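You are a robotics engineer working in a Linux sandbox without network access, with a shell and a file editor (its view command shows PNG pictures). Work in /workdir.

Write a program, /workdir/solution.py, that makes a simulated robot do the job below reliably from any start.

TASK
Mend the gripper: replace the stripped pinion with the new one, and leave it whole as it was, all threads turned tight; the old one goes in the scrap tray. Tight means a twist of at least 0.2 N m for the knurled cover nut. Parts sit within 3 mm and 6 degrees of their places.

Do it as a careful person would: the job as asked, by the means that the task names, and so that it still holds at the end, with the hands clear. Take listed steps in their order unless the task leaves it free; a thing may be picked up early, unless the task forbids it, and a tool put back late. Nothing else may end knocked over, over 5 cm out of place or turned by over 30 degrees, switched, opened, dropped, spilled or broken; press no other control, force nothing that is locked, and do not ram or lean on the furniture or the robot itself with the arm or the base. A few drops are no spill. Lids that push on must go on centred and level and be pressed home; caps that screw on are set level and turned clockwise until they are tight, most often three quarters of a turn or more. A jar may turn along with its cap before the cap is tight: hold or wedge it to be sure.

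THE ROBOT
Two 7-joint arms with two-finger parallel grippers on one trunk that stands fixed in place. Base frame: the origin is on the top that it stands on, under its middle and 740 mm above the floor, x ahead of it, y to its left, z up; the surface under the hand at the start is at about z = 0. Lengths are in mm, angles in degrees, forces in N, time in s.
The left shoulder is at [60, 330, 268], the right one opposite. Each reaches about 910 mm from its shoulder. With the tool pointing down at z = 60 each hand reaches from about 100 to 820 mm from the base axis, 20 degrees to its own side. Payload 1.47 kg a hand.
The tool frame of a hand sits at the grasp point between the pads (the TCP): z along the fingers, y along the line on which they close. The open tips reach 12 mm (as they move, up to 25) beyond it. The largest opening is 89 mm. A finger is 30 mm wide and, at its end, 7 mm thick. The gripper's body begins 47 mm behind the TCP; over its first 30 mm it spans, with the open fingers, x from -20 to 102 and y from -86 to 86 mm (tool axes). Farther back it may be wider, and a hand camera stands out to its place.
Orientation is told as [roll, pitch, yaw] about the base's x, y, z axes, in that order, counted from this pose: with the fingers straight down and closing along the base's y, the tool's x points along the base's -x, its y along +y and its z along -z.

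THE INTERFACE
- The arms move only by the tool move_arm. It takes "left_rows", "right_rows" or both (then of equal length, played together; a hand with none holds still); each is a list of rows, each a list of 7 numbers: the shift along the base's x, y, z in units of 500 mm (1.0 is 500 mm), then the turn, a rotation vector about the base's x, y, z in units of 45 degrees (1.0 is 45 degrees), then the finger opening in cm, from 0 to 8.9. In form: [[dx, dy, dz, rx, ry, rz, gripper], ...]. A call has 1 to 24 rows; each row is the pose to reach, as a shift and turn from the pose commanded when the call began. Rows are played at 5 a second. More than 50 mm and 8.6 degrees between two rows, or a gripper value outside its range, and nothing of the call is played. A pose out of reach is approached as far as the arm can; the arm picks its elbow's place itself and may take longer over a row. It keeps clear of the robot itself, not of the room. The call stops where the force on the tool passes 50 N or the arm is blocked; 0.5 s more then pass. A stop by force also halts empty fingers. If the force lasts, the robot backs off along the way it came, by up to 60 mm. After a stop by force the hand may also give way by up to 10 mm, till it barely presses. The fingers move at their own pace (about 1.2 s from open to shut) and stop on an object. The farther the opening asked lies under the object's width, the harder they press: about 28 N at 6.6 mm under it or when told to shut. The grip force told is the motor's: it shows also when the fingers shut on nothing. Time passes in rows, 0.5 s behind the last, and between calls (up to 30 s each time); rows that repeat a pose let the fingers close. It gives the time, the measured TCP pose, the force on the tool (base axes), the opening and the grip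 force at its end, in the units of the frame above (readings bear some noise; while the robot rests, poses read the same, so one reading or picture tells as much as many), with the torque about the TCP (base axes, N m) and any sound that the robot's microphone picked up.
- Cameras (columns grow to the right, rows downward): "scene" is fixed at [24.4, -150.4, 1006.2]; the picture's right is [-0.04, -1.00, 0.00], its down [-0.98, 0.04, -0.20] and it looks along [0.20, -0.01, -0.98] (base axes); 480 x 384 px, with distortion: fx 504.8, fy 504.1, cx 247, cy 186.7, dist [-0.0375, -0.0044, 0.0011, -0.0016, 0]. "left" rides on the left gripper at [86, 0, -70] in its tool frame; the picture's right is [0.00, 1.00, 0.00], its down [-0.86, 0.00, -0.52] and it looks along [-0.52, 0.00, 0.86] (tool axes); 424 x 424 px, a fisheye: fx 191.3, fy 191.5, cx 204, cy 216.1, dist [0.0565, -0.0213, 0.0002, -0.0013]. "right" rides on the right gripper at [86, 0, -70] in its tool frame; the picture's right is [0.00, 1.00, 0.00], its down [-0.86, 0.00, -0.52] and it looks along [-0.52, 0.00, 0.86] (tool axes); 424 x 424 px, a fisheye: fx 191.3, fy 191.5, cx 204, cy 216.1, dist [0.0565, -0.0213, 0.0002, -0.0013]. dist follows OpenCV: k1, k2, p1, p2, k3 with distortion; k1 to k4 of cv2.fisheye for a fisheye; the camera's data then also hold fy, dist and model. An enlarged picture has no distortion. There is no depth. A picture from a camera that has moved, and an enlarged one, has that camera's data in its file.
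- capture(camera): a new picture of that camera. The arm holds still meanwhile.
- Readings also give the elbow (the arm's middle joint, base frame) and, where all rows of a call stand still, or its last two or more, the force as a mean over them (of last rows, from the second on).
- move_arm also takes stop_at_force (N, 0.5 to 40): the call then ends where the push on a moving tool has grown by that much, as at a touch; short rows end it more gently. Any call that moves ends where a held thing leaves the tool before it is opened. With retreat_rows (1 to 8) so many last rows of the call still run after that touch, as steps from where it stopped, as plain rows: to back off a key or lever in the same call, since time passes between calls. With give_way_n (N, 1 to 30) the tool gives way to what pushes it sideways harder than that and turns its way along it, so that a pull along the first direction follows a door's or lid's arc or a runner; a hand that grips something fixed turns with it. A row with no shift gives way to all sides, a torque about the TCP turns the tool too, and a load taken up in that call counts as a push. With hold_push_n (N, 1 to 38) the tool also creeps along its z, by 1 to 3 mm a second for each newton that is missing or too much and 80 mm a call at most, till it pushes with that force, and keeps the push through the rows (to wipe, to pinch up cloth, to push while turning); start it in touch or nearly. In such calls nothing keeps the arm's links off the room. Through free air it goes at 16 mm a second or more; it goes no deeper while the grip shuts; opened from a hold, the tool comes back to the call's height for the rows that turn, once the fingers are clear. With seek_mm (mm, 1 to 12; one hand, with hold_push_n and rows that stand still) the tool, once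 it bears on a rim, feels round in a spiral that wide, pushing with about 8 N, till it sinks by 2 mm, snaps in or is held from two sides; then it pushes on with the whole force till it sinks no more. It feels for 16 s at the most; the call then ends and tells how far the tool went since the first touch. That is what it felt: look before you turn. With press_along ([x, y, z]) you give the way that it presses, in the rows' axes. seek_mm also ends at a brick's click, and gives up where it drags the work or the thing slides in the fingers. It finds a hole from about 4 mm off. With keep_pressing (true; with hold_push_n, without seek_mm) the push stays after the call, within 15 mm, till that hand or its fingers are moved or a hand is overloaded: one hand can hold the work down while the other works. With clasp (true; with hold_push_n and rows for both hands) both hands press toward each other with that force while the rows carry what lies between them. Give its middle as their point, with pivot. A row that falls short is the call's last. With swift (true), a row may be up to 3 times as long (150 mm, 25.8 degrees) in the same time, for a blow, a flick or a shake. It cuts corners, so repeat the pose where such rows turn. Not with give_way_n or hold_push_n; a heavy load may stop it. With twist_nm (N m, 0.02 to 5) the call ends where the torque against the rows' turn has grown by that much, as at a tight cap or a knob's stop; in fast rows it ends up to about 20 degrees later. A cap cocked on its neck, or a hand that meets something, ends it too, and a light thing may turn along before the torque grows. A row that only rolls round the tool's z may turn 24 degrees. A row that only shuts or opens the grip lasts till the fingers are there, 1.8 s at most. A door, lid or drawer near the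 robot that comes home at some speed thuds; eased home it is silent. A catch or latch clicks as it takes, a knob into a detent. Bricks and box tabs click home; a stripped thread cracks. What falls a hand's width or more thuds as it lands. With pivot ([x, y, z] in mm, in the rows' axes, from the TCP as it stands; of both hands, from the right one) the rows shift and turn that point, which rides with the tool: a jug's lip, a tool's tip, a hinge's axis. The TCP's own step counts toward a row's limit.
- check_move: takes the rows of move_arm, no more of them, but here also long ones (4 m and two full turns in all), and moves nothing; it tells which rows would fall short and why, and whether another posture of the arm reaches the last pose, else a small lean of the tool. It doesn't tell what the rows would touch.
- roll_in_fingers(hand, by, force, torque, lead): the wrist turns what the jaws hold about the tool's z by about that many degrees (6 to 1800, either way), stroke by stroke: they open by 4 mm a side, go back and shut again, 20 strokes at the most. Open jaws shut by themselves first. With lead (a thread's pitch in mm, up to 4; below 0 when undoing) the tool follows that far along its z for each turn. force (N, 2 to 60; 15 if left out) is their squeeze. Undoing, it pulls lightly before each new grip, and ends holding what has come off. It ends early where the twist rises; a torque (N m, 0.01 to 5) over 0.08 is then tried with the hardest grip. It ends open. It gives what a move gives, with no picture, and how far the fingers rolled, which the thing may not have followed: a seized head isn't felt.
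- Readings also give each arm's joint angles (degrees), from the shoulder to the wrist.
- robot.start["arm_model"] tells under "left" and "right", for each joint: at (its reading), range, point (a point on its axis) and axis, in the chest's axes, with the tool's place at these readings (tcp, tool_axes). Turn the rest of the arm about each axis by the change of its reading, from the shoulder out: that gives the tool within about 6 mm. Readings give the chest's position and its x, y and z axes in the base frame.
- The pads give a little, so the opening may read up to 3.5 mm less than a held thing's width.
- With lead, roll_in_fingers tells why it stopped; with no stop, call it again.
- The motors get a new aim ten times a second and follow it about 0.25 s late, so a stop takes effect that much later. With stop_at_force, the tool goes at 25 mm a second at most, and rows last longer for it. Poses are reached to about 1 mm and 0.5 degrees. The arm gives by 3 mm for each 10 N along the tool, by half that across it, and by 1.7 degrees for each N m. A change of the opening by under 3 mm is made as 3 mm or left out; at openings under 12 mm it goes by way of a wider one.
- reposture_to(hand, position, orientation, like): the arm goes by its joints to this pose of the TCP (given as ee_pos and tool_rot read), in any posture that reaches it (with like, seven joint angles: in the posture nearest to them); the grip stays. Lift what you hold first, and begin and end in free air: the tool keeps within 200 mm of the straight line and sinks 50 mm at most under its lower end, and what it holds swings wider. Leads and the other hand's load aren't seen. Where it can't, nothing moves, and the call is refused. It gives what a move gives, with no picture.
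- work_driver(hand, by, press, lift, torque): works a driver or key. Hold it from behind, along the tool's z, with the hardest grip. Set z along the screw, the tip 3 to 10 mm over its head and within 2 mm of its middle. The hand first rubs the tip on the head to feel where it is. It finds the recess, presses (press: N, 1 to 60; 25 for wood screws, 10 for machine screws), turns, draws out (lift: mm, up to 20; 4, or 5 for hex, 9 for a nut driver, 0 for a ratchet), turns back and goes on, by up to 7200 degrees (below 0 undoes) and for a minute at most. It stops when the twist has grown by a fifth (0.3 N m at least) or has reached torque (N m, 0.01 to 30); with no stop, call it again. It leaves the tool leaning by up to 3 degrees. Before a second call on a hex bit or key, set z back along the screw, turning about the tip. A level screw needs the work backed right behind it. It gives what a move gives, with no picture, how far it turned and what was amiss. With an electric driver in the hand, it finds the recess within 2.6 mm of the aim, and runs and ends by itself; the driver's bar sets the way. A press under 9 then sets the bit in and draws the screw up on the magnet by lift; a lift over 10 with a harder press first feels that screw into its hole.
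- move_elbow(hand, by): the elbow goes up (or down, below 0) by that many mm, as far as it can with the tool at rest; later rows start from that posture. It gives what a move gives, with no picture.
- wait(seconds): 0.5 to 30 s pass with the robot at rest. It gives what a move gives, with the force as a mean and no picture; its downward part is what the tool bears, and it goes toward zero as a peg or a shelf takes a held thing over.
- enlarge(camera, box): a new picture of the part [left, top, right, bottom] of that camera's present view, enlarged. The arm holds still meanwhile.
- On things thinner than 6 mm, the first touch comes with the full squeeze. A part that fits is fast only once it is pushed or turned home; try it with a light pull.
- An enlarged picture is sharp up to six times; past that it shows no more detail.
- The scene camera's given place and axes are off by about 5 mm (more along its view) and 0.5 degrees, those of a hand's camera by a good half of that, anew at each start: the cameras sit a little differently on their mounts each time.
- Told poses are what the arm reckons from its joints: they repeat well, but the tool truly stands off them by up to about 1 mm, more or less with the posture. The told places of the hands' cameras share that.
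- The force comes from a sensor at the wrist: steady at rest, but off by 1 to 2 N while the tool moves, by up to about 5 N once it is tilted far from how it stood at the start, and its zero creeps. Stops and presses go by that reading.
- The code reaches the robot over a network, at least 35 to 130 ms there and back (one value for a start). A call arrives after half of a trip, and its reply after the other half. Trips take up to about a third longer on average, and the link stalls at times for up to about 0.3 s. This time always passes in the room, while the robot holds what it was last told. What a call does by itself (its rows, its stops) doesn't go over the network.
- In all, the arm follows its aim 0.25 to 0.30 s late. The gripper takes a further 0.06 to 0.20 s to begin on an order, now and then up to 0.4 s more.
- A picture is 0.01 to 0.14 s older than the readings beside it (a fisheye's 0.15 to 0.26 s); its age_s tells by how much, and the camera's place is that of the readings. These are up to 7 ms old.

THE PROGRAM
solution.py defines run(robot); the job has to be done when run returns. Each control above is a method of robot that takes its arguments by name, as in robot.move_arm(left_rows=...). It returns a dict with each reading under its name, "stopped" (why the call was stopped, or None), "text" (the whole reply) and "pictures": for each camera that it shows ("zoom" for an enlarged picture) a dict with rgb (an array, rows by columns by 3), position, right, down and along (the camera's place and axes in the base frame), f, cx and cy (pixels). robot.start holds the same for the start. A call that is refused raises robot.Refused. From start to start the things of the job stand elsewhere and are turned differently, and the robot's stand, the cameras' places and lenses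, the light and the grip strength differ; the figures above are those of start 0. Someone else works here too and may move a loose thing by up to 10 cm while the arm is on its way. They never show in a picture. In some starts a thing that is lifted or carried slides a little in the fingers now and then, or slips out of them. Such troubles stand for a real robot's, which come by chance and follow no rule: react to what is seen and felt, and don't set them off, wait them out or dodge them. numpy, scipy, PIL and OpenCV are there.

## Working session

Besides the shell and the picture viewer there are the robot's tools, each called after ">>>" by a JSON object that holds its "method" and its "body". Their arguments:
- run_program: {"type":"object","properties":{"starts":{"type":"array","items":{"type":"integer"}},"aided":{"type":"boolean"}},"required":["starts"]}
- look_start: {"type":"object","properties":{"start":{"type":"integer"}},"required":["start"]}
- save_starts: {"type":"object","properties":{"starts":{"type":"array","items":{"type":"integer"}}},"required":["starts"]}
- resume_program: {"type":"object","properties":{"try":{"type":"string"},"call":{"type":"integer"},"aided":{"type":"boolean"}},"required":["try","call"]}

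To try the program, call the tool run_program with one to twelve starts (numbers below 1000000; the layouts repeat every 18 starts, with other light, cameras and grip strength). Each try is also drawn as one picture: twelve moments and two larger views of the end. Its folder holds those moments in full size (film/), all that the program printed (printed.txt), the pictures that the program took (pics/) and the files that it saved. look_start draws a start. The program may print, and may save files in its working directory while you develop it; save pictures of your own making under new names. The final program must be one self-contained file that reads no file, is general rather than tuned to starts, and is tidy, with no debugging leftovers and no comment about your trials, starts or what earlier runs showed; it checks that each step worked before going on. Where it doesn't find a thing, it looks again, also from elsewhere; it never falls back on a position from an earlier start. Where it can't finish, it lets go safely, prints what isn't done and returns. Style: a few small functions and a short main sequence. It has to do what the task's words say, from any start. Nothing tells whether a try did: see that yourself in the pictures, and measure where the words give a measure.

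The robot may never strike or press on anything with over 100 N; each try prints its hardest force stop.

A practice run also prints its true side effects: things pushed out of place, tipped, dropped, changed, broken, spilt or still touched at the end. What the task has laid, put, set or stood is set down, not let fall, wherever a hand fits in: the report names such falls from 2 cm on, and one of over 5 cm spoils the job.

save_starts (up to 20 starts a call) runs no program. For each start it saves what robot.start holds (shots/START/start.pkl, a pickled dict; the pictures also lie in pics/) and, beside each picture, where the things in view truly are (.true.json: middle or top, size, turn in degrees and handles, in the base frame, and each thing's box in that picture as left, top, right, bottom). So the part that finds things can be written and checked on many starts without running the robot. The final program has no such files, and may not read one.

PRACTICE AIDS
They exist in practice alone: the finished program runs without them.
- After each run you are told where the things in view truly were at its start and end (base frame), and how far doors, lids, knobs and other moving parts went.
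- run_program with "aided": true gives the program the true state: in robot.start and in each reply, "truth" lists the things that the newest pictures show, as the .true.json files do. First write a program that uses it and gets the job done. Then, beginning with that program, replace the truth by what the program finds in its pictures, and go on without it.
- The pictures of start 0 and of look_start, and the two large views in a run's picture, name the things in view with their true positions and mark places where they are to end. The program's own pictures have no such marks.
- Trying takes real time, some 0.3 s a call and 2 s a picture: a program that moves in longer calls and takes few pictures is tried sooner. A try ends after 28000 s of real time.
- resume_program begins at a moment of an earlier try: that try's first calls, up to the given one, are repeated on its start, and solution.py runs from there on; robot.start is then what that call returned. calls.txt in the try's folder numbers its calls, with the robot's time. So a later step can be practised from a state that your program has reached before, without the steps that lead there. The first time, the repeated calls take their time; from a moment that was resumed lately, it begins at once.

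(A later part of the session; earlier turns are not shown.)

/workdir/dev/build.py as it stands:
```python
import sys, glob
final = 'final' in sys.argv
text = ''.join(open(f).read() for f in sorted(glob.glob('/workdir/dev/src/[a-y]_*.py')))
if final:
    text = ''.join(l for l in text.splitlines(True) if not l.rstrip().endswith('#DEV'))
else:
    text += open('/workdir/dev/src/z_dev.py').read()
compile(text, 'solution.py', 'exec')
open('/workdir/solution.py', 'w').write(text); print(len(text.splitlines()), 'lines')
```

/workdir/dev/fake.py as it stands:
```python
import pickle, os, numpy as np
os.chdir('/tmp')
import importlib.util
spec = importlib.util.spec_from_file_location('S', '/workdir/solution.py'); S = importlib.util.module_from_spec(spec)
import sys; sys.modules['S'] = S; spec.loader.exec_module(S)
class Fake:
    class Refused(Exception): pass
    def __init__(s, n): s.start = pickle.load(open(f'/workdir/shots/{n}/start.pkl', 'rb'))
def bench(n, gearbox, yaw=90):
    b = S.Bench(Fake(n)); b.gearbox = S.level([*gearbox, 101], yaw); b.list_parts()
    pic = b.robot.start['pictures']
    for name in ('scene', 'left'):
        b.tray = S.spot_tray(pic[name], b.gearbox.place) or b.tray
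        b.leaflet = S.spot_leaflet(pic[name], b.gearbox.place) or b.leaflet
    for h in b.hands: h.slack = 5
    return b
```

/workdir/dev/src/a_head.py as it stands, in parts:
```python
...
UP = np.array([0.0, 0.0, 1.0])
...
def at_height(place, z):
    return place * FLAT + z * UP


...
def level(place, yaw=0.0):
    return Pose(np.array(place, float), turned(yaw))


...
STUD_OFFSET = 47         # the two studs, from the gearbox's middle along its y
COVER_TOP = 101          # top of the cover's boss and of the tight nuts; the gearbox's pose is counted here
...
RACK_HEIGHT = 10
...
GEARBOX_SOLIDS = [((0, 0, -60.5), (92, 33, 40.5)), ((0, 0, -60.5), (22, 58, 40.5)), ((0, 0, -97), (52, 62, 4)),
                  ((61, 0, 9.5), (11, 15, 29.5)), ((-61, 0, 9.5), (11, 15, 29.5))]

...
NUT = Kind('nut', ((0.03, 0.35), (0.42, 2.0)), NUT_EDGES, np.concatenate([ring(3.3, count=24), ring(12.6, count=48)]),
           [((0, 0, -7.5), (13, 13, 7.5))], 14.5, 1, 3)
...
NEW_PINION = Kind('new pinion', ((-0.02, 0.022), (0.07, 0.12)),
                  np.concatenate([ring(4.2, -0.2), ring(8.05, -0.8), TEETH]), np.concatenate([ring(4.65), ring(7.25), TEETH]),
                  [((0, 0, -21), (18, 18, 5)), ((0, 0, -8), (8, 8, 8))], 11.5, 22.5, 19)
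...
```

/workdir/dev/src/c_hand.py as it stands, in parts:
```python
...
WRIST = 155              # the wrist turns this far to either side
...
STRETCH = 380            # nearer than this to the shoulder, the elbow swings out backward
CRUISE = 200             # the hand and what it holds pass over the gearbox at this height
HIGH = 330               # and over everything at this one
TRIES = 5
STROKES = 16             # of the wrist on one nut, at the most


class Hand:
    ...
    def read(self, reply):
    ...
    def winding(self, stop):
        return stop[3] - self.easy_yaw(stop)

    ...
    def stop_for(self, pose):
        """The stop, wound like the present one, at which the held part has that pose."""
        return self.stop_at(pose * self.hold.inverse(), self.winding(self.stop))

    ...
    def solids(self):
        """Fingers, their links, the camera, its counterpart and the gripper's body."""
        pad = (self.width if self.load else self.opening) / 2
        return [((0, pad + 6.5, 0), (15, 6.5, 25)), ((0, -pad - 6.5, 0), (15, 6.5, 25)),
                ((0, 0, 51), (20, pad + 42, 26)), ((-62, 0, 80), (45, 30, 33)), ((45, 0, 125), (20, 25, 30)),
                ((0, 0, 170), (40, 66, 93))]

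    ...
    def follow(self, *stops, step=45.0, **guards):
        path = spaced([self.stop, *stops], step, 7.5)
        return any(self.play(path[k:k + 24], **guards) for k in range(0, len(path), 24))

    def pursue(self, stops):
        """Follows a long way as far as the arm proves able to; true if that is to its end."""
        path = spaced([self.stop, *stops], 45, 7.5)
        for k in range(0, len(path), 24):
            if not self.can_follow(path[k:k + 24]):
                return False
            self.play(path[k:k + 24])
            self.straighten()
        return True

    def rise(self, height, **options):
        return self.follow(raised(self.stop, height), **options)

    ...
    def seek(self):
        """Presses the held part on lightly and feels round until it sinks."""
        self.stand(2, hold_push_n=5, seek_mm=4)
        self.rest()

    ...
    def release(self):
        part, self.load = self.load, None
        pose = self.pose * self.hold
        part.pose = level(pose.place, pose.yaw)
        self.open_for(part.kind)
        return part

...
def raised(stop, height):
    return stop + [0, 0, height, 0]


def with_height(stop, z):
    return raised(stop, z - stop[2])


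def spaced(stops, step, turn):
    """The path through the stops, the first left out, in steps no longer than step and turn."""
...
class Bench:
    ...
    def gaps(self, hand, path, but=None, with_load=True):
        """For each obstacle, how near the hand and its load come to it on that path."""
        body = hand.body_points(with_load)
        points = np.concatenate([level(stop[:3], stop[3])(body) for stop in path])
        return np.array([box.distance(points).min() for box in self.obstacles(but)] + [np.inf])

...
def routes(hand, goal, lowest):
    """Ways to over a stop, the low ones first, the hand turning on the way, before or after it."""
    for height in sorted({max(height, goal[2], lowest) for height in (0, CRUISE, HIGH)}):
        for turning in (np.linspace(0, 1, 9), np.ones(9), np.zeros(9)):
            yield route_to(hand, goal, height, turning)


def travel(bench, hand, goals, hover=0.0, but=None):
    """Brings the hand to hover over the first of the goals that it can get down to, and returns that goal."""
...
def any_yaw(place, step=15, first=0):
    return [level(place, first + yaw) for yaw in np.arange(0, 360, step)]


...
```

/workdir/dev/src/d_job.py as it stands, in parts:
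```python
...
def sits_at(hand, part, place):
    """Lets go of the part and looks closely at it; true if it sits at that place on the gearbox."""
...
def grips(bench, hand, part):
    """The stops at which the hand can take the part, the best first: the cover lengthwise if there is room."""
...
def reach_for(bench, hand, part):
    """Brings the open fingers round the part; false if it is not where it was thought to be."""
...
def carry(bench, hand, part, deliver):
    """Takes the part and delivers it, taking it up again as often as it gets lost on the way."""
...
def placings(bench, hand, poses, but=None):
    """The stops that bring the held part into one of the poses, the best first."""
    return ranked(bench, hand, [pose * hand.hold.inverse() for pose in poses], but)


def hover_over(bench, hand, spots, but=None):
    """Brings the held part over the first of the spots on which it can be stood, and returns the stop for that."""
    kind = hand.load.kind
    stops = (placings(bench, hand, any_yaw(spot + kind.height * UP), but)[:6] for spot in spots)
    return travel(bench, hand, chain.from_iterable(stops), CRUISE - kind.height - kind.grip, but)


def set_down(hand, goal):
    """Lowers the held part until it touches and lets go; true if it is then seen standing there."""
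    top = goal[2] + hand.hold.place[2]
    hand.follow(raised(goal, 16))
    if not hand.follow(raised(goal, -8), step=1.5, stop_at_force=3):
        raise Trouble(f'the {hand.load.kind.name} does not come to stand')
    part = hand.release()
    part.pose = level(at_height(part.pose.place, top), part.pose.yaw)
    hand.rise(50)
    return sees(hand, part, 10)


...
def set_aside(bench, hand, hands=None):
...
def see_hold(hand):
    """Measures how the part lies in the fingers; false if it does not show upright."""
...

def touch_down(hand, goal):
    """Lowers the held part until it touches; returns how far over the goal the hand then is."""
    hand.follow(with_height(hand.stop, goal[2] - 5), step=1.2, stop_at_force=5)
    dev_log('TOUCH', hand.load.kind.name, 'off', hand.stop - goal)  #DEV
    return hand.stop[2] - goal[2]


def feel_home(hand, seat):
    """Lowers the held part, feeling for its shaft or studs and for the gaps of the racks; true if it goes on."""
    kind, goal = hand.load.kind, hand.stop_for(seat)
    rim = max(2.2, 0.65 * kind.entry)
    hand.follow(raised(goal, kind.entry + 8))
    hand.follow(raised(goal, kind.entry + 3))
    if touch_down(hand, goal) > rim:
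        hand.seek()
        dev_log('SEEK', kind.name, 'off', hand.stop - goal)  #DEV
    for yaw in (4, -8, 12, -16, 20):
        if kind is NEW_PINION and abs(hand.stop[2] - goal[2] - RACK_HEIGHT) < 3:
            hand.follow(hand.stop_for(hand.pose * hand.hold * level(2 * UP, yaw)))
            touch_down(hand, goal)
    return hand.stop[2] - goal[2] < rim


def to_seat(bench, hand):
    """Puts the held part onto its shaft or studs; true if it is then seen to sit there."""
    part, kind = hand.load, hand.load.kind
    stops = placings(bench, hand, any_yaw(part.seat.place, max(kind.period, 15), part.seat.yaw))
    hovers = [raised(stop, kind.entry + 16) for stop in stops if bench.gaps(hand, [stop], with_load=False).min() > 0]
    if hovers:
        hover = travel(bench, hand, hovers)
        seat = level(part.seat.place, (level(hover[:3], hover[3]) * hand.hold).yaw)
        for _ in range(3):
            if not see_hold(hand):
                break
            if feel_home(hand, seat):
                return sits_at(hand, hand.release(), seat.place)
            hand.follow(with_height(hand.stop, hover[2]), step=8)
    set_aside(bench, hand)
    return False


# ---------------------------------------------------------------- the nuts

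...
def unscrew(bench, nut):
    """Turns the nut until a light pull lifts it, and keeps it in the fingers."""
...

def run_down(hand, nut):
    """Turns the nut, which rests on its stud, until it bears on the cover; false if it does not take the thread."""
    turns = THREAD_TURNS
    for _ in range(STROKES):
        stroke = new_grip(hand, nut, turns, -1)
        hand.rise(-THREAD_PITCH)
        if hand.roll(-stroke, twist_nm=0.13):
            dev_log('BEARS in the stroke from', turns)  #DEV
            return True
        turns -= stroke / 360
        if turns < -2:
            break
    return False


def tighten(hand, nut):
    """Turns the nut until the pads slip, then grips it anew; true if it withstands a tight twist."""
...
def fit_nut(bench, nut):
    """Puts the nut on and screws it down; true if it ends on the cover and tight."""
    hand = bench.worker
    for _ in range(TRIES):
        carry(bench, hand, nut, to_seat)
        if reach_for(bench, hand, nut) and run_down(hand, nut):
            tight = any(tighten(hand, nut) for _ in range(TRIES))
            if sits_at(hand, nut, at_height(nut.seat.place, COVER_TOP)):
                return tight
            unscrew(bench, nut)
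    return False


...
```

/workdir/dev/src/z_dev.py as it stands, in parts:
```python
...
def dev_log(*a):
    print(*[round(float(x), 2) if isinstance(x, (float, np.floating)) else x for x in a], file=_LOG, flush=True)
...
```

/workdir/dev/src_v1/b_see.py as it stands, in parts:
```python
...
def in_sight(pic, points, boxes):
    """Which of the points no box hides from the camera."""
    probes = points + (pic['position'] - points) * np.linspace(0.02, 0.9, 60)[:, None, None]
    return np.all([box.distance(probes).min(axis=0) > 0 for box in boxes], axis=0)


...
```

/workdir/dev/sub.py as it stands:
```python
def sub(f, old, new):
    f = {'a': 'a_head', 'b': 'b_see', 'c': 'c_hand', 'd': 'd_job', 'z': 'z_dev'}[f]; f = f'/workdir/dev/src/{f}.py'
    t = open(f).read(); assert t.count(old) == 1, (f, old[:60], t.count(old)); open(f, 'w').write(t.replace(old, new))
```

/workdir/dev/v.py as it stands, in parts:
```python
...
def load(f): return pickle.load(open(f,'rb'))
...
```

```bash
cd /workdir; grep -n "SLIPPED" -B12 runs/025_start8/log.txt | cut -c1-200 | head -80; grep -n "SLIPPED" -B10 runs/025_start0/log.txt | cut -c1-200 | head -40
```

```text
111-  [176 l n14 o36 ] t=208.9 [302.8, -29.1, 118.9] r=[-0.1, 0.3, -31.4] w=35.5 g=0.1 F=[0.2, -0.1, 0.3] Tz=0.01 J=[24, 3, 32, 134, -2, 44, -154] j7=-154.1 E=[102, 281, 559]
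112-  [177 l n1 o36 ] t=209.6 [301.1, -29.1, 119.8] r=[0.1, -0.1, -31.2] w=35.5 g=0.0 F=[-0.5, 0.2, 0.1] Tz=-0.01 J=[25, 2, 32, 134, -2, 44, -154] j7=-153.6 E=[100, 281, 559]
113-  [179 l n1 o0 ] t=211.1 [301.5, -29.4, 120.3] r=[0.0, -0.1, -31.2] w=25.7 g=27.9 F=[-0.1, -0.2, 0.4] Tz=-0.02 J=[25, 2, 32, 134, -2, 44, -154] j7=-153.7 E=[100, 281, 559]
114-  [180 l n14 o0 ] t=214.4 [302.0, -29.1, 121.0] r=[0.2, -0.2, -80.8] w=25.7 g=28.1 F=[1.4, 0.8, 3.6] Tz=-0.02 J=[32, 2, 24, 134, -1, 44, 156] j7=156.1 E=[98, 281, 559]
115-  [181 l n1 o36 ] t=215.4 [301.3, -29.5, 119.8] r=[0.2, -0.2, -81.2] w=35.5 g=0.0 F=[0.2, -0.1, 0.2] Tz=0.01 J=[32, 2, 24, 134, -1, 44, 156] j7=156.0 E=[98, 281, 559]
116-  [183 l n14 o36 ] t=219.0 [301.5, -29.0, 119.8] r=[0.1, -0.2, -31.2] w=35.5 g=0.1 F=[0.1, 0.2, 0.1] Tz=0.01 J=[24, 2, 32, 134, -2, 44, -154] j7=-153.6 E=[100, 281, 559]
117-  [184 l n1 o36 ] t=219.8 [301.9, -30.1, 120.8] r=[0.1, -0.2, -31.2] w=35.5 g=0.0 F=[0.0, 0.0, 0.0] Tz=0.01 J=[24, 2, 32, 134, -2, 44, -154] j7=-153.5 E=[100, 281, 559]
118-  [186 l n1 o0 ] t=221.2 [302.0, -29.7, 120.6] r=[0.1, -0.1, -31.2] w=25.9 g=27.6 F=[0.1, 0.0, 0.2] Tz=0.01 J=[24, 2, 32, 134, -2, 44, -154] j7=-153.5 E=[100, 281, 559]
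119-  [187 l n14 o0 ] t=224.6 [302.6, -29.6, 121.8] r=[0.1, -0.1, -81.1] w=25.9 g=27.9 F=[0.0, 0.6, 2.6] Tz=0.0 J=[32, 2, 24, 134, -1, 44, 156] j7=155.9 E=[98, 281, 559]
120-  [188 l n6 o0 {'stop_at_force': 8}] t=226.4 [302.8, -29.5, 127.6] r=[-0.1, 0.3, -81.1] w=25.9 g=27.8 F=[0.0, 0.0, -0.4] Tz=0.01 J=[32, 2, 24, 133, -1, 46, 156] j7=155.6 E=[97, 282, 559]
121-  [189 l n3 o0 {'stop_at_force': 12}] t=227.6 [302.6, -29.2, 139.4] r=[0.1, -0.2, -81.1] w=25.9 g=28.0 F=[0.1, 0.0, -0.4] Tz=0.01 J=[32, 0, 24, 133, 0, 47, 155] j7=154.9 E=[89, 287, 561]
122-  [192 l n24 o0 ] t=229.2 [283.0, -48.4, 199.9] r=[0.2, 0.0, -100.9] w=0.0 g=19.5 F=[0.4, 0.3, -0.3] Tz=0.0 J=[34, -4, 25, 126, 2, 58, 137] j7=136.9 E=[68, 298, 564] stopped in row 5 (left hand): 
123:SLIPPED nut [283.  -48.4 199.9 259.1]
--
153-  [249 l n11 o36 ] t=290.0 [254.7, -28.6, 200.4] r=[0.1, 0.0, 90.1] w=35.5 g=0.0 F=[0.1, 0.1, 0.2] Tz=0.01 J=[58, -10, 3, 132, 1, 58, -29] j7=-29.0 E=[58, 327, 566]
154-  [251 l n1 o36 ] t=290.8 [256.0, -30.3, 200.3] r=[0.0, -0.1, 90.1] w=35.5 g=0.0 F=[-0.1, 0.2, 0.2] Tz=0.01 J=[58, -9, 3, 132, 1, 58, -29] j7=-28.9 E=[59, 325, 566]
155-FIT fit014 cover guess [255.1  -29.58 101.  ] 90.3 -> [254.44 -29.09 101.  ] 89.83 score 0.69 TRUE [254.0, -29.0] top 101.0 yaw -90.0 tilt 0
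156-  [256 l n9 o36 ] t=294.7 [254.0, -29.9, 162.7] r=[0.0, -0.1, 90.2] w=35.5 g=0.1 F=[0.0, -0.1, 0.0] Tz=0.01 J=[58, -7, 4, 136, 1, 51, -29] j7=-28.6 E=[67, 313, 565]
157-  [258 l n1 o36 ] t=295.5 [254.4, -28.4, 162.3] r=[0.0, -0.1, 89.7] w=35.5 g=0.0 F=[0.1, -0.1, 0.0] Tz=0.01 J=[58, -7, 4, 136, 1, 51, -29] j7=-29.3 E=[66, 314, 565]
158-FIT fit015 cover guess [254.44 -29.09 101.  ] 89.83 -> [254.41 -28.95 101.  ] 90.02 score 0.65 TRUE [254.0, -29.0] top 101.0 yaw -90.0 tilt 0
159-  [261 l n1 o36 ] t=297.6 [254.7, -29.1, 143.7] r=[0.1, -0.1, 89.7] w=35.5 g=0.1 F=[0.4, 0.3, 0.0] Tz=0.01 J=[58, -5, 4, 137, 0, 48, -29] j7=-29.1 E=[72, 305, 564]
160-  [262 l n8 o36 {'stop_at_force': 6}] t=299.8 [254.5, -29.1, 112.5] r=[-0.2, 0.3, 89.7] w=35.5 g=0.1 F=[0.1, -0.2, 0.3] Tz=0.02 J=[57, -2, 4, 140, 0, 42, -29] j7=-28.8 E=[81, 290, 562]
161-  [263 l n1 o0 ] t=301.2 [254.5, -29.3, 112.8] r=[-0.3, 0.3, 89.7] w=25.9 g=27.4 F=[0.3, -0.4, 0.9] Tz=0.03 J=[57, -2, 4, 140, 0, 42, -29] j7=-28.8 E=[81, 291, 562]
162-  [264 l n6 o0 {'stop_at_force': 8}] t=302.9 [254.4, -29.2, 119.3] r=[0.0, -0.1, 89.8] w=25.9 g=27.2 F=[0.4, -0.7, -0.9] Tz=0.04 J=[57, -2, 4, 139, 0, 43, -29] j7=-28.9 E=[79, 293, 563]
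163-  [265 l n6 o0 {'stop_at_force': 12}] t=304.7 [254.3, -28.5, 142.6] r=[0.0, -0.1, 89.7] w=25.9 g=28.2 F=[0.3, 0.1, -0.9] Tz=0.01 J=[57, -5, 4, 137, 0, 48, -29] j7=-29.1 E=[72, 305, 564]
164-  [268 l n18 o0 ] t=306.8 [352.3, 62.5, 200.2] r=[0.5, 0.3, 99.4] w=0.0 g=13.2 F=[-0.2, 0.3, 0.1] Tz=0.02 J=[52, -12, -9, 134, -2, 58, -37] j7=-36.9 E=[59, 344, 565] stopped in row 8 (left hand): 
165:SLIPPED cover [352.3  62.5 200.2  99.4]
60-  [97 l n1 o0 ] t=109.2 [258.0, -179.3, 119.0] r=[0.3, 0.0, -43.7] w=25.9 g=27.8 F=[0.1, 0.4, 0.0] Tz=0.02 J=[30, 28, 44, 107, -24, 55, -139] j7=-138.7 E=[191, 211, 508]
61-  [98 l n14 o0 ] t=112.8 [258.3, -179.0, 120.1] r=[0.4, -0.1, -93.5] w=25.9 g=28.3 F=[0.7, 0.9, 2.2] Tz=-0.03 J=[72, 21, -4, 108, 1, 51, 154] j7=154.4 E=[111, 184, 522]
62-  [99 l n1 o36 ] t=113.7 [258.3, -179.3, 118.9] r=[0.4, -0.1, -93.9] w=35.6 g=0.1 F=[0.2, -0.2, -0.1] Tz=0.01 J=[72, 21, -4, 108, 1, 50, 154] j7=154.0 E=[111, 183, 522]
63-  [101 l n14 o36 ] t=117.5 [257.9, -179.5, 119.6] r=[0.3, 0.0, -43.8] w=35.6 g=0.1 F=[-0.1, -0.6, 0.1] Tz=0.0 J=[31, 28, 44, 107, -24, 55, -139] j7=-138.8 E=[190, 211, 508]
64-  [102 l n1 o36 ] t=118.3 [258.4, -179.0, 120.6] r=[0.2, -0.1, -43.7] w=35.6 g=0.2 F=[0.0, -0.1, -0.3] Tz=-0.01 J=[30, 28, 44, 107, -24, 54, -139] j7=-138.9 E=[190, 212, 509]
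65-  [104 l n1 o0 ] t=119.5 [258.1, -179.4, 120.8] r=[0.2, -0.2, -43.7] w=25.7 g=27.6 F=[-0.8, -1.3, -0.1] Tz=-0.02 J=[30, 28, 44, 107, -24, 54, -139] j7=-138.8 E=[190, 212, 509]
66-  [105 l n14 o0 ] t=122.9 [258.6, -179.2, 121.7] r=[0.0, -0.1, -93.4] w=25.7 g=28.1 F=[-0.4, -0.6, 2.5] Tz=0.0 J=[72, 21, -4, 108, 2, 51, 154] j7=154.2 E=[111, 184, 522]
67-  [106 l n6 o0 {'stop_at_force': 8}] t=124.7 [258.8, -178.8, 127.6] r=[0.0, -0.1, -93.6] w=25.7 g=27.8 F=[0.3, 0.0, -0.9] Tz=0.0 J=[72, 21, -4, 107, 2, 52, 154] j7=153.9 E=[110, 186, 524]
68-  [107 l n3 o0 {'stop_at_force': 12}] t=125.9 [258.5, -179.2, 138.4] r=[0.0, -0.1, -93.6] w=25.7 g=27.5 F=[0.1, 0.0, -0.9] Tz=0.0 J=[72, 20, -4, 107, 2, 54, 154] j7=154.0 E=[109, 190, 526]
69-  [110 l n24 o0 ] t=130.6 [139.5, -168.2, 201.0] r=[-0.1, 0.2, 143.3] w=0.0 g=17.8 F=[0.1, 0.0, 0.1] Tz=0.0 J=[68, 8, 14, 112, -2, 60, 46] j7=46.1 E=[83, 240, 551] heard: thud stopped in row 21 (le
70:SLIPPED nut [ 139.5 -168.2  201.   143.3]
--
305-FIT fit037 nut guess [425.14 203.71  15.  ] 180.0 -> [424.84 201.37  15.  ] -179.79 score 0.65 TRUE [425.0, 201.0] top 15.0 yaw 174.0 tilt 0
306-  [494 l n19 o36 ] t=553.7 [425.5, 201.9, 79.3] r=[0.2, -0.3, 165.5] w=35.6 g=0.0 F=[0.4, 0.6, -0.5] Tz=0.0 J=[18, 0, 1, 145, 0, 36, 4] j7=4.5 E=[108, 313, 561]
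307-  [496 l n1 o36 ] t=554.5 [423.8, 201.0, 80.4] r=[0.1, 0.2, 164.9] w=35.6 g=0.1 F=[0.5, 0.5, -0.4] Tz=-0.01 J=[18, -1, 1, 146, 0, 35, 4] j7=4.3 E=[105, 314, 562]
308-FIT fit038 nut guess [424.84 201.37  15.  ] -179.79 -> [424.92 201.4   15.  ] -179.23 score 0.73 TRUE [425.0, 201.0] top 15.0 yaw 174.0 tilt 0
309-  [499 l n1 o36 ] t=556.5 [425.6, 201.2, 58.7] r=[-0.4, 0.0, 165.5] w=35.6 g=0.1 F=[0.6, 0.4, -0.6] Tz=-0.01 J=[18, 3, 1, 146, -1, 31, 6] j7=5.8 E=[123, 308, 558]
310-  [500 l n8 o36 {'stop_at_force': 6}] t=558.7 [424.4, 201.8, 29.8] r=[0.1, 0.2, 165.4] w=35.6 g=0.0 F=[0.4, 0.7, -0.6] Tz=-0.01 J=[18, 8, 1, 147, 0, 26, 5] j7=5.0 E=[146, 301, 551]
311-  [501 l n1 o0 ] t=559.9 [424.4, 201.9, 29.9] r=[0.1, 0.2, 164.9] w=25.7 g=28.5 F=[0.5, 0.7, -0.1] Tz=-0.02 J=[18, 8, 1, 147, 0, 26, 4] j7=4.5 E=[146, 301, 551]
312-  [502 l n6 o0 {'stop_at_force': 8}] t=561.7 [424.4, 201.8, 37.1] r=[0.2, -0.3, 164.9] w=25.7 g=24.1 F=[0.4, 0.7, -0.8] Tz=-0.01 J=[18, 7, 2, 146, 0, 28, 4] j7=4.1 E=[141, 303, 553]
313-  [503 l n3 o0 {'stop_at_force': 12}] t=562.9 [424.1, 201.5, 47.9] r=[-0.4, 0.1, 164.9] w=25.7 g=28.2 F=[0.5, 0.4, -1.4] Tz=-0.01 J=[18, 4, 1, 146, -1, 29, 5] j7=5.3 E=[131, 305, 556]
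314-  [506 l n20 o0 ] t=565.9 [411.7, 55.5, 200.0] r=[0.2, -0.1, 170.9] w=0.0 g=22.6 F=[0.2, 0.7, -1.0] Tz=-0.01 J=[25, -3, 13, 125, 1, 58, 28] j7=28.1 E=[89, 304, 563] heard: thud stopped in row 11 (
315:SLIPPED nut [411.7  55.5 200.  170.9]
```

```bash
cd /workdir/dev; cp -r src src_bak_026; cat sub.py; cat > /tmp/e1.py <<'EOF'
from sub import sub
# nut identity: a sighting inside another thing's box counts as hidden
sub('b', "np.linspace(0.02, 0.9, 60)[:, None, None]", "np.linspace(0, 0.9, 60)[:, None, None]")
# hand model
sub('c', "((45, 0, 125), (20, 25, 30))", "((45, 0, 132), (20, 25, 26))")
# studs and shaft
sub('a', """                  ((61, 0, 9.5), (11, 15, 29.5)), ((-61, 0, 9.5), (11, 15, 29.5))]""",
 """                  ((61, 0, 9.5), (11, 15, 29.5)), ((-61, 0, 9.5), (11, 15, 29.5)),
                  *(((0, y, -13), (4, 4, 7)) for y in (-STUD_OFFSET, 0, STUD_OFFSET))]""")
# low carrying
sub('c', """CRUISE = 200             # the hand and what it holds pass over the gearbox at this height
""", """CARRY = 142              # parts are carried no higher than they have to be
CRUISE = 200             # the hand passes over the gearbox at this height
""")
sub('c', "for height in (0, CRUISE, HIGH)}", "for height in (0, CARRY, CARRY + 12, CARRY + 36, CRUISE, HIGH)}")
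sub('c', "        path = spaced([self.stop, *stops], 45, 7.5)\n", "        path = spaced([self.stop, *stops], 28 if self.load else 45, 7.5)\n")
sub('d', "CRUISE - kind.height - kind.grip, but)", "CARRY - kind.height - kind.grip, but)")
sub('d', "    hand.follow(raised(goal, 16))\n", "    hand.follow(raised(goal, 16), step=28)\n")

# seating
old = open('src/d_job.py').read()
a = old.index('def touch_down(hand, goal):'); b = old.index('# ---------------------------------------------------------------- the nuts')
new = '''def touch_down(hand, goal):
    """Lowers the held part until it touches; returns how far over the goal the hand then is."""
    hand.follow(with_height(hand.stop, goal[2] - 5), step=1.2, stop_at_force=5)
    dev_log('TOUCH', hand.load.kind.name, 'off', hand.stop - goal)  #DEV
    return hand.stop[2] - goal[2]


def feel_home(hand, goal):
    """Lowers the held part, feeling for its shaft or studs and for the gaps of the racks; true if it goes on."""
    kind = hand.load.kind
    if touch_down(hand, goal) > 0.65 * kind.entry:
        hand.seek()
        dev_log('SEEK', kind.name, 'off', hand.stop - goal)  #DEV
    for yaw in (4, -8, 12, -16, 20):
        if kind is NEW_PINION and abs(hand.stop[2] - goal[2] - RACK_HEIGHT) < 3:
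            hand.follow(hand.stop_for(hand.pose * hand.hold * level(2 * UP, yaw)))
            touch_down(hand, goal)
    return hand.stop[2] - goal[2] < 0.65 * kind.entry


def put_on(bench, hand, fit):
    """Brings the held part over its seat and fits it from there; if that fails, the part is set aside."""
    part, kind = hand.load, hand.load.kind
    stops = placings(bench, hand, any_yaw(part.seat.place, max(kind.period, 15), part.seat.yaw))
    hovers = [raised(stop, kind.entry + 16) for stop in stops
              if abs(hand.winding(stop)) < WRIST - FIRST_TURN * (kind is NUT) and bench.gaps(hand, [stop], with_load=False).min() > 0]
    if hovers:
        hover = travel(bench, hand, hovers)
        seat = level(part.seat.place, (level(hover[:3], hover[3]) * hand.hold).yaw)
        for _ in range(3):
            if not see_hold(hand):
                break
            goal = hand.stop_for(seat)
            hand.follow(raised(goal, kind.entry + 8))
            hand.follow(raised(goal, kind.entry + 3))
            if fit(hand, goal):
                return True
            hand.follow(with_height(hand.stop, hover[2]), step=8)
    set_aside(bench, hand)
    return False


def to_seat(bench, hand):
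    """Puts the held pinion or cover on; true if it is then seen to sit there."""
    part = hand.load
    return put_on(bench, hand, feel_home) and sits_at(hand, hand.release(), part.seat.place)


'''
open('src/d_job.py', 'w').write(old[:a] + new + old[b:])
sub('d', '''def run_down(hand, nut):
    """Turns the nut, which rests on its stud, until it bears on the cover; false if it does not take the thread."""
''', '''def start_thread(hand, goal):
    """Feels the held nut onto its stud and gives it a first turn; lets go, and is true, if it then withstands a pull."""
    touch_down(hand, goal)
    hand.seek()
    dev_log('SEEK nut off', hand.stop - goal)  #DEV
    hand.follow(hand.stop_for(hand.pose * hand.hold * level(np.zeros(3), -FIRST_TURN)))
    if not hand.rise(7, step=1.2, stop_at_force=8):
        return False
    hand.follow(np.append(hand.release().seat.place + NUT.grip * UP, hand.stop[3]))
    return True


def to_stud(bench, hand):
    return put_on(bench, hand, start_thread)


def run_down(hand, nut):
    """Turns the started nut until it bears on the cover; false if it never does."""
''')
sub('d', """        carry(bench, hand, nut, to_seat)
        if reach_for(bench, hand, nut) and run_down(hand, nut):
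            tight = any(tighten(hand, nut) for _ in range(TRIES))
            if sits_at(hand, nut, at_height(nut.seat.place, COVER_TOP)):
                return tight
            unscrew(bench, nut)
    return False
""", """        carry(bench, hand, nut, to_stud)
        tight = run_down(hand, nut) and any(tighten(hand, nut) for _ in range(TRIES))
        if sits_at(hand, nut, at_height(nut.seat.place, COVER_TOP)):
            return tight
        unscrew(bench, nut)
    return False
""")
sub('c', "STROKES = 16             # of the wrist on one nut, at the most\n", "STROKES = 16             # of the wrist on one nut, at the most\nFIRST_TURN = 35          # after this turn a nut has taken its thread\n")
EOF
python3 /tmp/e1.py 2>&1 || (cp /tmp/e1.py ./e1.py && python3 e1.py; rm e1.py); python3 build.py
```

```text
def sub(f, old, new):
    f = {'a': 'a_head', 'b': 'b_see', 'c': 'c_hand', 'd': 'd_job', 'z': 'z_dev'}[f]; f = f'/workdir/dev/src/{f}.py'
    t = open(f).read(); assert t.count(old) == 1, (f, old[:60], t.count(old)); open(f, 'w').write(t.replace(old, new))
Traceback (most recent call last):
  File "/tmp/e1.py", line 1, in <module>
    from sub import sub
ModuleNotFoundError: No module named 'sub'
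1241 lines
```

```bash
cd /workdir/dev; cat > /tmp/t9.py <<'EOF'
import sys; sys.path.insert(0,'/workdir/dev')
from fake import *
b = bench(9, (255,-30), 90)
h = b.worker; h.opening = 26
for xy in [(275,-145),(286,-144),(255,-140),(255,-130), (240,-135)]:
    b.new.pose = S.level([*xy,26], 0)
    for p in b.parts[:4]: p.pose = None
    ok = [s for s in S.grips(b,h,b.new) if b.gaps(h, S.spaced([S.raised(s,60), s],15,1), b.new).min() >= 0.5]
    print(xy, len(ok), [np.round(s,0).tolist() for s in ok[:3]], [round(b.gaps(h,[s],b.new).min(),1) for s in ok[:3]])
EOF
python3 /tmp/t9.py
```

```text
(275, -145) 9 [[275.0, -151.0, 38.0, 90.0], [276.0, -151.0, 38.0, 98.0], [277.0, -151.0, 38.0, 105.0]] [np.float64(3.5), np.float64(3.5), np.float64(3.5)]
(286, -144) 16 [[287.0, -150.0, 38.0, 97.0], [286.0, -150.0, 38.0, 90.0], [288.0, -150.0, 38.0, 105.0]] [np.float64(3.5), np.float64(3.5), np.float64(3.5)]
(255, -140) 3 [[255.0, -146.0, 38.0, 90.0], [256.0, -146.0, 38.0, 98.0], [254.0, -146.0, 38.0, 83.0]] [np.float64(3.5), np.float64(1.0), np.float64(1.0)]
(255, -130) 0 [] []
(240, -135) 0 [] []
```

>>> {"method": "run_program", "body": {"starts": [0,1,7,8,9,10,11,12,14,15,16,17], "aided": true}}

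```text
start 0: the program ran to its end; ended at 854 s after 702 calls; force stops 0; side effects: none; picture: runs/027_start0/film.png
truly, at the start (base frame, mm): gripper jaw middle [298.0, -152.0, 105.0], turned -90.0 degrees; gripper jaw middle [312.0, -208.0, 105.0], turned 90.0 degrees; new pinion middle [329.0, -365.0, 13.0], turned 102.0 degrees; gear cover middle [305.0, -180.0, 91.0], turned -90.0 degrees; knurled cover nut middle [258.0, -180.0, 93.0], turned -90.0 degrees; knurled cover nut middle [352.0, -180.0, 93.0], turned -90.0 degrees; stripped pinion middle [305.0, -180.0, 83.0], turned -90.0 degrees; scrap top [227.0, -1.0, 4.0], turned -79.0 degrees; leaflet middle [520.0, -124.0, 133.0], turned -90.0 degrees; scrap tray middle [227.0, -1.0, 14.0], turned -79.0 degrees
truly, at the end (base frame, mm): gripper jaw middle [298.0, -152.0, 105.0], turned -90.0 degrees; gripper jaw middle [312.0, -208.0, 105.0], turned 90.0 degrees; new pinion middle [305.0, -180.0, 83.0], turned 113.0 degrees; gear cover middle [305.0, -180.0, 91.0], turned -90.0 degrees; knurled cover nut middle [258.0, -180.0, 93.0], turned 174.0 degrees; knurled cover nut middle [352.0, -180.0, 93.0], turned 169.0 degrees; stripped pinion middle [226.0, -2.0, 17.0], turned -105.0 degrees; scrap top [227.0, -1.0, 4.0], turned -79.0 degrees
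the cover slipped out of the fingers
the cover slipped out of the fingers

start 1: the program ran to its end; ended at 877 s after 729 calls; force stops 0; side effects: none; picture: runs/027_start1/film.png
truly, at the start (base frame, mm): gripper jaw middle [298.0, 48.0, 105.0], turned -90.0 degrees; gripper jaw middle [312.0, -8.0, 105.0], turned 90.0 degrees; new pinion middle [428.0, -300.0, 13.0], turned 108.0 degrees; gear cover middle [305.0, 20.0, 91.0], turned -90.0 degrees; knurled cover nut middle [258.0, 20.0, 93.0], turned -90.0 degrees; knurled cover nut middle [352.0, 20.0, 93.0], turned -90.0 degrees; stripped pinion middle [305.0, 20.0, 83.0], turned -90.0 degrees; scrap top [232.0, 322.0, 4.0], turned -111.0 degrees; leaflet middle [554.0, -18.0, 133.0], turned -80.0 degrees; scrap tray middle [232.0, 322.0, 14.0], turned -111.0 degrees
truly, at the end (base frame, mm): gripper jaw middle [298.0, 48.0, 105.0], turned -90.0 degrees; gripper jaw middle [312.0, -7.0, 105.0], turned 90.0 degrees; new pinion middle [305.0, 20.0, 83.0], turned 137.0 degrees; gear cover middle [306.0, 20.0, 91.0], turned -90.0 degrees; knurled cover nut middle [258.0, 20.0, 93.0], turned 120.0 degrees; knurled cover nut middle [352.0, 20.0, 93.0], turned 164.0 degrees; stripped pinion middle [240.0, 340.0, 17.0], turned 0.0 degrees; scrap top [232.0, 322.0, 4.0], turned -111.0 degrees
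the new pinion slipped out of the fingers

start 7: the program ran to its end; ended at 367 s after 339 calls; force stops 0; side effects: none; picture: runs/027_start7/film.png
truly, at the start (base frame, mm): gripper jaw middle [248.0, -2.0, 105.0], turned -90.0 degrees; gripper jaw middle [262.0, -58.0, 105.0], turned 90.0 degrees; new pinion middle [348.0, -253.0, 13.0], turned 173.0 degrees; gear cover middle [255.0, -30.0, 91.0], turned -90.0 degrees; knurled cover nut middle [208.0, -30.0, 93.0], turned -90.0 degrees; knurled cover nut middle [302.0, -30.0, 93.0], turned -90.0 degrees; stripped pinion middle [255.0, -30.0, 83.0], turned -90.0 degrees; scrap top [299.0, 114.0, 4.0], turned -169.0 degrees; leaflet middle [519.0, 53.0, 133.0], turned -92.0 degrees; scrap tray middle [299.0, 114.0, 14.0], turned -169.0 degrees
truly, at the end (base frame, mm): gripper jaw middle [248.0, -2.0, 105.0], turned -90.0 degrees; gripper jaw middle [262.0, -58.0, 105.0], turned 90.0 degrees; new pinion middle [348.0, -253.0, 13.0], turned 173.0 degrees; gear cover middle [256.0, -39.0, 101.0], turned -84.0 degrees; knurled cover nut middle [115.0, -150.0, 8.0], turned 117.0 degrees; knurled cover nut middle [456.0, 370.0, 8.0], turned -163.0 degrees; stripped pinion middle [255.0, -30.0, 83.0], turned -90.0 degrees; scrap top [299.0, 114.0, 4.0], turned -169.0 degrees
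the cover slipped out of the fingers
Stopped: the cover could not be picked up. Not done: take off cover, scrap old pinion, fit new pinion, fit cover, fit nuts, check tray

start 8: the program ran to its end; ended at 732 s after 687 calls; force stops 0; side effects: none; picture: runs/027_start8/film.png
truly, at the start (base frame, mm): gripper jaw middle [248.0, -2.0, 105.0], turned -90.0 degrees; gripper jaw middle [262.0, -58.0, 105.0], turned 90.0 degrees; new pinion middle [212.0, -203.0, 13.0], turned 27.0 degrees; gear cover middle [255.0, -30.0, 91.0], turned -90.0 degrees; knurled cover nut middle [208.0, -30.0, 93.0], turned -90.0 degrees; knurled cover nut middle [302.0, -30.0, 93.0], turned -90.0 degrees; stripped pinion middle [255.0, -30.0, 83.0], turned -90.0 degrees; scrap top [214.0, 143.0, 4.0], turned -152.0 degrees; leaflet middle [456.0, -163.0, 133.0], turned -93.0 degrees; scrap tray middle [214.0, 143.0, 14.0], turned -152.0 degrees
truly, at the end (base frame, mm): gripper jaw middle [248.0, -2.0, 105.0], turned -90.0 degrees; gripper jaw middle [262.0, -58.0, 105.0], turned 90.0 degrees; new pinion middle [255.0, -30.0, 83.0], turned 23.0 degrees; gear cover middle [256.0, -30.0, 91.0], turned -90.0 degrees; knurled cover nut middle [208.0, -30.0, 93.0], turned -167.0 degrees; knurled cover nut middle [302.0, -30.0, 93.0], turned 167.0 degrees; stripped pinion middle [221.0, 143.0, 17.0], turned -15.0 degrees; scrap top [214.0, 143.0, 4.0], turned -152.0 degrees
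the nut slipped out of the fingers

start 9: the program ran to its end; ended at 748 s after 598 calls; force stops 0; side effects: none; picture: runs/027_start9/film.png
truly, at the start (base frame, mm): gripper jaw middle [248.0, -2.0, 105.0], turned -90.0 degrees; gripper jaw middle [262.0, -58.0, 105.0], turned 90.0 degrees; new pinion middle [275.0, -145.0, 13.0], turned 44.0 degrees; gear cover middle [255.0, -30.0, 91.0], turned -90.0 degrees; knurled cover nut middle [208.0, -30.0, 93.0], turned -90.0 degrees; knurled cover nut middle [302.0, -30.0, 93.0], turned -90.0 degrees; stripped pinion middle [255.0, -30.0, 83.0], turned -90.0 degrees; scrap top [283.0, 156.0, 4.0], turned -72.0 degrees; leaflet middle [518.0, 5.0, 133.0], turned -85.0 degrees; scrap tray middle [283.0, 156.0, 14.0], turned -72.0 degrees
truly, at the end (base frame, mm): gripper jaw middle [248.0, -2.0, 105.0], turned -90.0 degrees; gripper jaw middle [262.0, -58.0, 105.0], turned 90.0 degrees; new pinion middle [255.0, -30.0, 83.0], turned 44.0 degrees; gear cover middle [256.0, -30.0, 91.0], turned -90.0 degrees; knurled cover nut middle [208.0, -30.0, 93.0], turned -6.0 degrees; knurled cover nut middle [302.0, -30.0, 93.0], turned 158.0 degrees; stripped pinion middle [284.0, 152.0, 17.0], turned -45.0 degrees; scrap top [283.0, 156.0, 4.0], turned -72.0 degrees

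start 10: the program ran to its end; ended at 764 s after 636 calls; force stops 0; side effects: none; picture: runs/027_start10/film.png
truly, at the start (base frame, mm): gripper jaw middle [283.0, -74.0, 105.0], turned -45.0 degrees; gripper jaw middle [333.0, -103.0, 105.0], turned 135.0 degrees; new pinion middle [289.0, -204.0, 13.0], turned -40.0 degrees; gear cover middle [308.0, -88.0, 91.0], turned -45.0 degrees; knurled cover nut middle [274.0, -122.0, 93.0], turned -45.0 degrees; knurled cover nut middle [341.0, -55.0, 93.0], turned -45.0 degrees; stripped pinion middle [308.0, -88.0, 83.0], turned -45.0 degrees; scrap top [174.0, 135.0, 4.0], turned -22.0 degrees; leaflet middle [552.0, 27.0, 133.0], turned -40.0 degrees
truly, at the end (base frame, mm): gripper jaw middle [283.0, -74.0, 105.0], turned -45.0 degrees; gripper jaw middle [333.0, -103.0, 105.0], turned 135.0 degrees; new pinion middle [308.0, -89.0, 83.0], turned 45.0 degrees; gear cover middle [308.0, -89.0, 91.0], turned -45.0 degrees; knurled cover nut middle [274.0, -122.0, 93.0], turned 103.0 degrees; knurled cover nut middle [341.0, -55.0, 93.0], turned 72.0 degrees; stripped pinion middle [173.0, 134.0, 17.0], turned -68.0 degrees; scrap top [174.0, 135.0, 4.0], turned -22.0 degrees; leaflet middle [552.0, 27.0, 133.0], turned -40.0 degrees; scrap tray middle [174.0, 135.0, 14.0], turned -22.0 degrees
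the nut slipped out of the fingers

start 11: the program ran to its end; ended at 757 s after 618 calls; force stops 0; side effects: none; picture: runs/027_start11/film.png
truly, at the start (base frame, mm): gripper jaw middle [248.0, -2.0, 105.0], turned -90.0 degrees; gripper jaw middle [262.0, -58.0, 105.0], turned 90.0 degrees; new pinion middle [329.0, -223.0, 13.0], turned 47.0 degrees; gear cover middle [255.0, -30.0, 91.0], turned -90.0 degrees; knurled cover nut middle [208.0, -30.0, 93.0], turned -90.0 degrees; knurled cover nut middle [302.0, -30.0, 93.0], turned -90.0 degrees; stripped pinion middle [255.0, -30.0, 83.0], turned -90.0 degrees; scrap top [240.0, 222.0, 4.0], turned -82.0 degrees; leaflet middle [536.0, -12.0, 133.0], turned -92.0 degrees; scrap tray middle [240.0, 222.0, 14.0], turned -82.0 degrees
truly, at the end (base frame, mm): gripper jaw middle [248.0, -2.0, 105.0], turned -90.0 degrees; gripper jaw middle [262.0, -58.0, 105.0], turned 90.0 degrees; new pinion middle [255.0, -30.0, 83.0], turned 22.0 degrees; gear cover middle [256.0, -30.0, 91.0], turned -89.0 degrees; knurled cover nut middle [208.0, -30.0, 93.0], turned 168.0 degrees; knurled cover nut middle [302.0, -30.0, 93.0], turned 144.0 degrees; stripped pinion middle [242.0, 221.0, 17.0], turned -30.0 degrees; scrap top [240.0, 222.0, 4.0], turned -82.0 degrees

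start 12: the program ran to its end; ended at 751 s after 616 calls; force stops 0; side effects: none; picture: runs/027_start12/film.png
truly, at the start (base frame, mm): gripper jaw middle [248.0, -2.0, 105.0], turned -90.0 degrees; gripper jaw middle [262.0, -58.0, 105.0], turned 90.0 degrees; new pinion middle [277.0, -258.0, 13.0], turned -123.0 degrees; gear cover middle [255.0, -30.0, 91.0], turned -90.0 degrees; knurled cover nut middle [208.0, -30.0, 93.0], turned -90.0 degrees; knurled cover nut middle [302.0, -30.0, 93.0], turned -90.0 degrees; stripped pinion middle [255.0, -30.0, 83.0], turned -90.0 degrees; scrap top [284.0, 184.0, 4.0], turned -77.0 degrees; scrap tray middle [284.0, 184.0, 14.0], turned -77.0 degrees; leaflet middle [538.0, -44.0, 133.0], turned -88.0 degrees
truly, at the end (base frame, mm): gripper jaw middle [248.0, -2.0, 105.0], turned -90.0 degrees; gripper jaw middle [262.0, -58.0, 105.0], turned 90.0 degrees; new pinion middle [255.0, -30.0, 83.0], turned -136.0 degrees; gear cover middle [255.0, -31.0, 91.0], turned -90.0 degrees; knurled cover nut middle [208.0, -30.0, 93.0], turned 180.0 degrees; knurled cover nut middle [302.0, -30.0, 93.0], turned 173.0 degrees; stripped pinion middle [293.0, 166.0, 17.0], turned -45.0 degrees; scrap top [284.0, 184.0, 4.0], turned -77.0 degrees

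start 14: the program crashed; ended at 477 s after 1821 calls; force stops 0; side effects: none; picture: runs/027_start14/film.png
truly, at the start (base frame, mm): gripper jaw middle [248.0, -202.0, 105.0], turned -90.0 degrees; gripper jaw middle [262.0, -258.0, 105.0], turned 90.0 degrees; new pinion middle [129.0, -232.0, 13.0], turned 9.0 degrees; gear cover middle [255.0, -230.0, 91.0], turned -90.0 degrees; knurled cover nut middle [208.0, -230.0, 93.0], turned -90.0 degrees; knurled cover nut middle [302.0, -230.0, 93.0], turned -90.0 degrees; stripped pinion middle [255.0, -230.0, 83.0], turned -90.0 degrees; scrap top [343.0, 35.0, 4.0], turned -103.0 degrees; leaflet middle [485.0, -335.0, 133.0], turned -89.0 degrees; scrap tray middle [343.0, 35.0, 14.0], turned -103.0 degrees
truly, at the end (base frame, mm): gripper jaw middle [248.0, -202.0, 105.0], turned -90.0 degrees; gripper jaw middle [262.0, -258.0, 105.0], turned 90.0 degrees; new pinion middle [129.0, -232.0, 13.0], turned 9.0 degrees; gear cover middle [474.0, -30.0, 10.0], turned -150.0 degrees; knurled cover nut middle [115.0, -129.0, 8.0], turned -29.0 degrees; knurled cover nut middle [174.0, -30.0, 8.0], turned 162.0 degrees; stripped pinion middle [343.0, 35.0, 17.0], turned -45.0 degrees; scrap top [343.0, 35.0, 4.0], turned -103.0 degrees; leaflet middle [485.0, -335.0, 133.0], turned -89.0 degrees; scrap tray middle [343.0, 35.0, 14.0], turned -103.0 degrees
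Traceback (most recent call last):
  File "solution.py", line 1184, in run
    steps[0](bench)
    ~~~~~~~~^^^^^^^
  File "solution.py", line 1145, in fit_new_pinion
    carry(bench, bench.worker, bench.new, to_seat)
    ~~~~~^^^^^^^^^^^^^^^^^^^^^^^^^^^^^^^^^^^^^^^^^
  File "solution.py", line 903, in carry
    take(bench, hand, part)
    ~~~~^^^^^^^^^^^^^^^^^^^
  File "solution.py", line 891, in take
    if not reach_for(bench, hand, part):
           ~~~~~~~~~^^^^^^^^^^^^^^^^^^^
  File "solution.py", line 862, in reach_for
    goal = travel(bench, hand, grips(bench, hand, part), hover=50, but=part)
  File "solution.py", line 708, in travel
    if clear.all() and hand.can_follow([*route, goal]) and hand.pursue(route) and hand.pursue([raised(goal, hover)]):
                       ~~~~~~~~~~~~~~~^^^^^^^^^^^^^^^^
  File "solution.py", line 499, in can_follow
    return 'every row is in reach' in self.robot.check_move(**self.rows(path))['text']
                                      ~~~~~~~~~~~~~~~~~~~~~^^^^^^^^^^^^^^^^^^^
  File "solution.py", line 1219, in call
    dev_trace(); raise Watchdog()
                 ^^^^^^^^^^^^^^^^
<run_path>.Watchdog

start 15: the program ran to its end; ended at 548 s after 437 calls; force stops 1, the hardest at 50 N; side effects: none; picture: runs/027_start15/film.png
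truly, at the start (base frame, mm): gripper jaw middle [248.0, -2.0, 105.0], turned -90.0 degrees; gripper jaw middle [262.0, -58.0, 105.0], turned 90.0 degrees; new pinion middle [321.0, -225.0, 13.0], turned 101.0 degrees; gear cover middle [255.0, -30.0, 91.0], turned -90.0 degrees; knurled cover nut middle [208.0, -30.0, 93.0], turned -90.0 degrees; knurled cover nut middle [302.0, -30.0, 93.0], turned -90.0 degrees; stripped pinion middle [255.0, -30.0, 83.0], turned -90.0 degrees; scrap top [255.0, 227.0, 4.0], turned -118.0 degrees; leaflet middle [489.0, -49.0, 133.0], turned -97.0 degrees; scrap tray middle [255.0, 227.0, 14.0], turned -118.0 degrees
truly, at the end (base frame, mm): gripper jaw middle [248.0, -2.0, 105.0], turned -90.0 degrees; gripper jaw middle [262.0, -58.0, 105.0], turned 90.0 degrees; new pinion middle [255.0, -30.0, 83.0], turned 68.0 degrees; gear cover middle [255.0, -30.0, 91.0], turned -90.0 degrees; knurled cover nut middle [208.0, -30.0, 99.0], turned 170.0 degrees; knurled cover nut middle [455.0, 270.0, 8.0], turned -134.0 degrees; stripped pinion middle [262.0, 235.0, 17.0], turned -30.0 degrees; scrap top [255.0, 227.0, 4.0], turned -118.0 degrees
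the nut slipped out of the fingers
Stopped: the left arm was held up: stopped in row 2 (left hand): the force on the tool passed its limit at 50 N (the readings are from after the stop); the commanded pose is now the measured one. Not done: fit nuts, check tray

start 16: the program ran to its end; ended at 717 s after 587 calls; force stops 0; side effects: none; picture: runs/027_start16/film.png
truly, at the start (base frame, mm): gripper jaw middle [248.0, -2.0, 105.0], turned -90.0 degrees; gripper jaw middle [262.0, -58.0, 105.0], turned 90.0 degrees; new pinion middle [286.0, -144.0, 13.0], turned -150.0 degrees; gear cover middle [255.0, -30.0, 91.0], turned -90.0 degrees; knurled cover nut middle [208.0, -30.0, 93.0], turned -90.0 degrees; knurled cover nut middle [302.0, -30.0, 93.0], turned -90.0 degrees; stripped pinion middle [255.0, -30.0, 83.0], turned -90.0 degrees; scrap top [175.0, 126.0, 4.0], turned -59.0 degrees; leaflet middle [504.0, -35.0, 133.0], turned -90.0 degrees; scrap tray middle [175.0, 126.0, 14.0], turned -59.0 degrees
truly, at the end (base frame, mm): gripper jaw middle [248.0, -2.0, 105.0], turned -90.0 degrees; gripper jaw middle [262.0, -58.0, 105.0], turned 90.0 degrees; new pinion middle [255.0, -30.0, 83.0], turned -157.0 degrees; gear cover middle [255.0, -30.0, 91.0], turned -90.0 degrees; knurled cover nut middle [208.0, -30.0, 93.0], turned 161.0 degrees; knurled cover nut middle [302.0, -30.0, 93.0], turned 162.0 degrees; stripped pinion middle [177.0, 126.0, 17.0], turned -105.0 degrees; scrap top [175.0, 126.0, 4.0], turned -59.0 degrees

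start 17: the program ran to its end; ended at 720 s after 584 calls; force stops 0; side effects: none; picture: runs/027_start17/film.png
truly, at the start (base frame, mm): gripper jaw middle [248.0, -102.0, 105.0], turned -90.0 degrees; gripper jaw middle [262.0, -158.0, 105.0], turned 90.0 degrees; new pinion middle [116.0, -142.0, 13.0], turned -38.0 degrees; gear cover middle [255.0, -130.0, 91.0], turned -90.0 degrees; knurled cover nut middle [208.0, -130.0, 93.0], turned -90.0 degrees; knurled cover nut middle [302.0, -130.0, 93.0], turned -90.0 degrees; stripped pinion middle [255.0, -130.0, 83.0], turned -90.0 degrees; scrap top [355.0, -31.0, 4.0], turned 94.0 degrees; scrap tray middle [355.0, -31.0, 14.0], turned 94.0 degrees; leaflet middle [530.0, -189.0, 133.0], turned -88.0 degrees
truly, at the end (base frame, mm): gripper jaw middle [248.0, -102.0, 105.0], turned -90.0 degrees; gripper jaw middle [262.0, -158.0, 105.0], turned 90.0 degrees; new pinion middle [255.0, -130.0, 83.0], turned -46.0 degrees; gear cover middle [255.0, -130.0, 91.0], turned -90.0 degrees; knurled cover nut middle [208.0, -130.0, 93.0], turned 65.0 degrees; knurled cover nut middle [302.0, -130.0, 93.0], turned 168.0 degrees; stripped pinion middle [356.0, -31.0, 17.0], turned 47.0 degrees; scrap top [355.0, -31.0, 4.0], turned 94.0 degrees
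```

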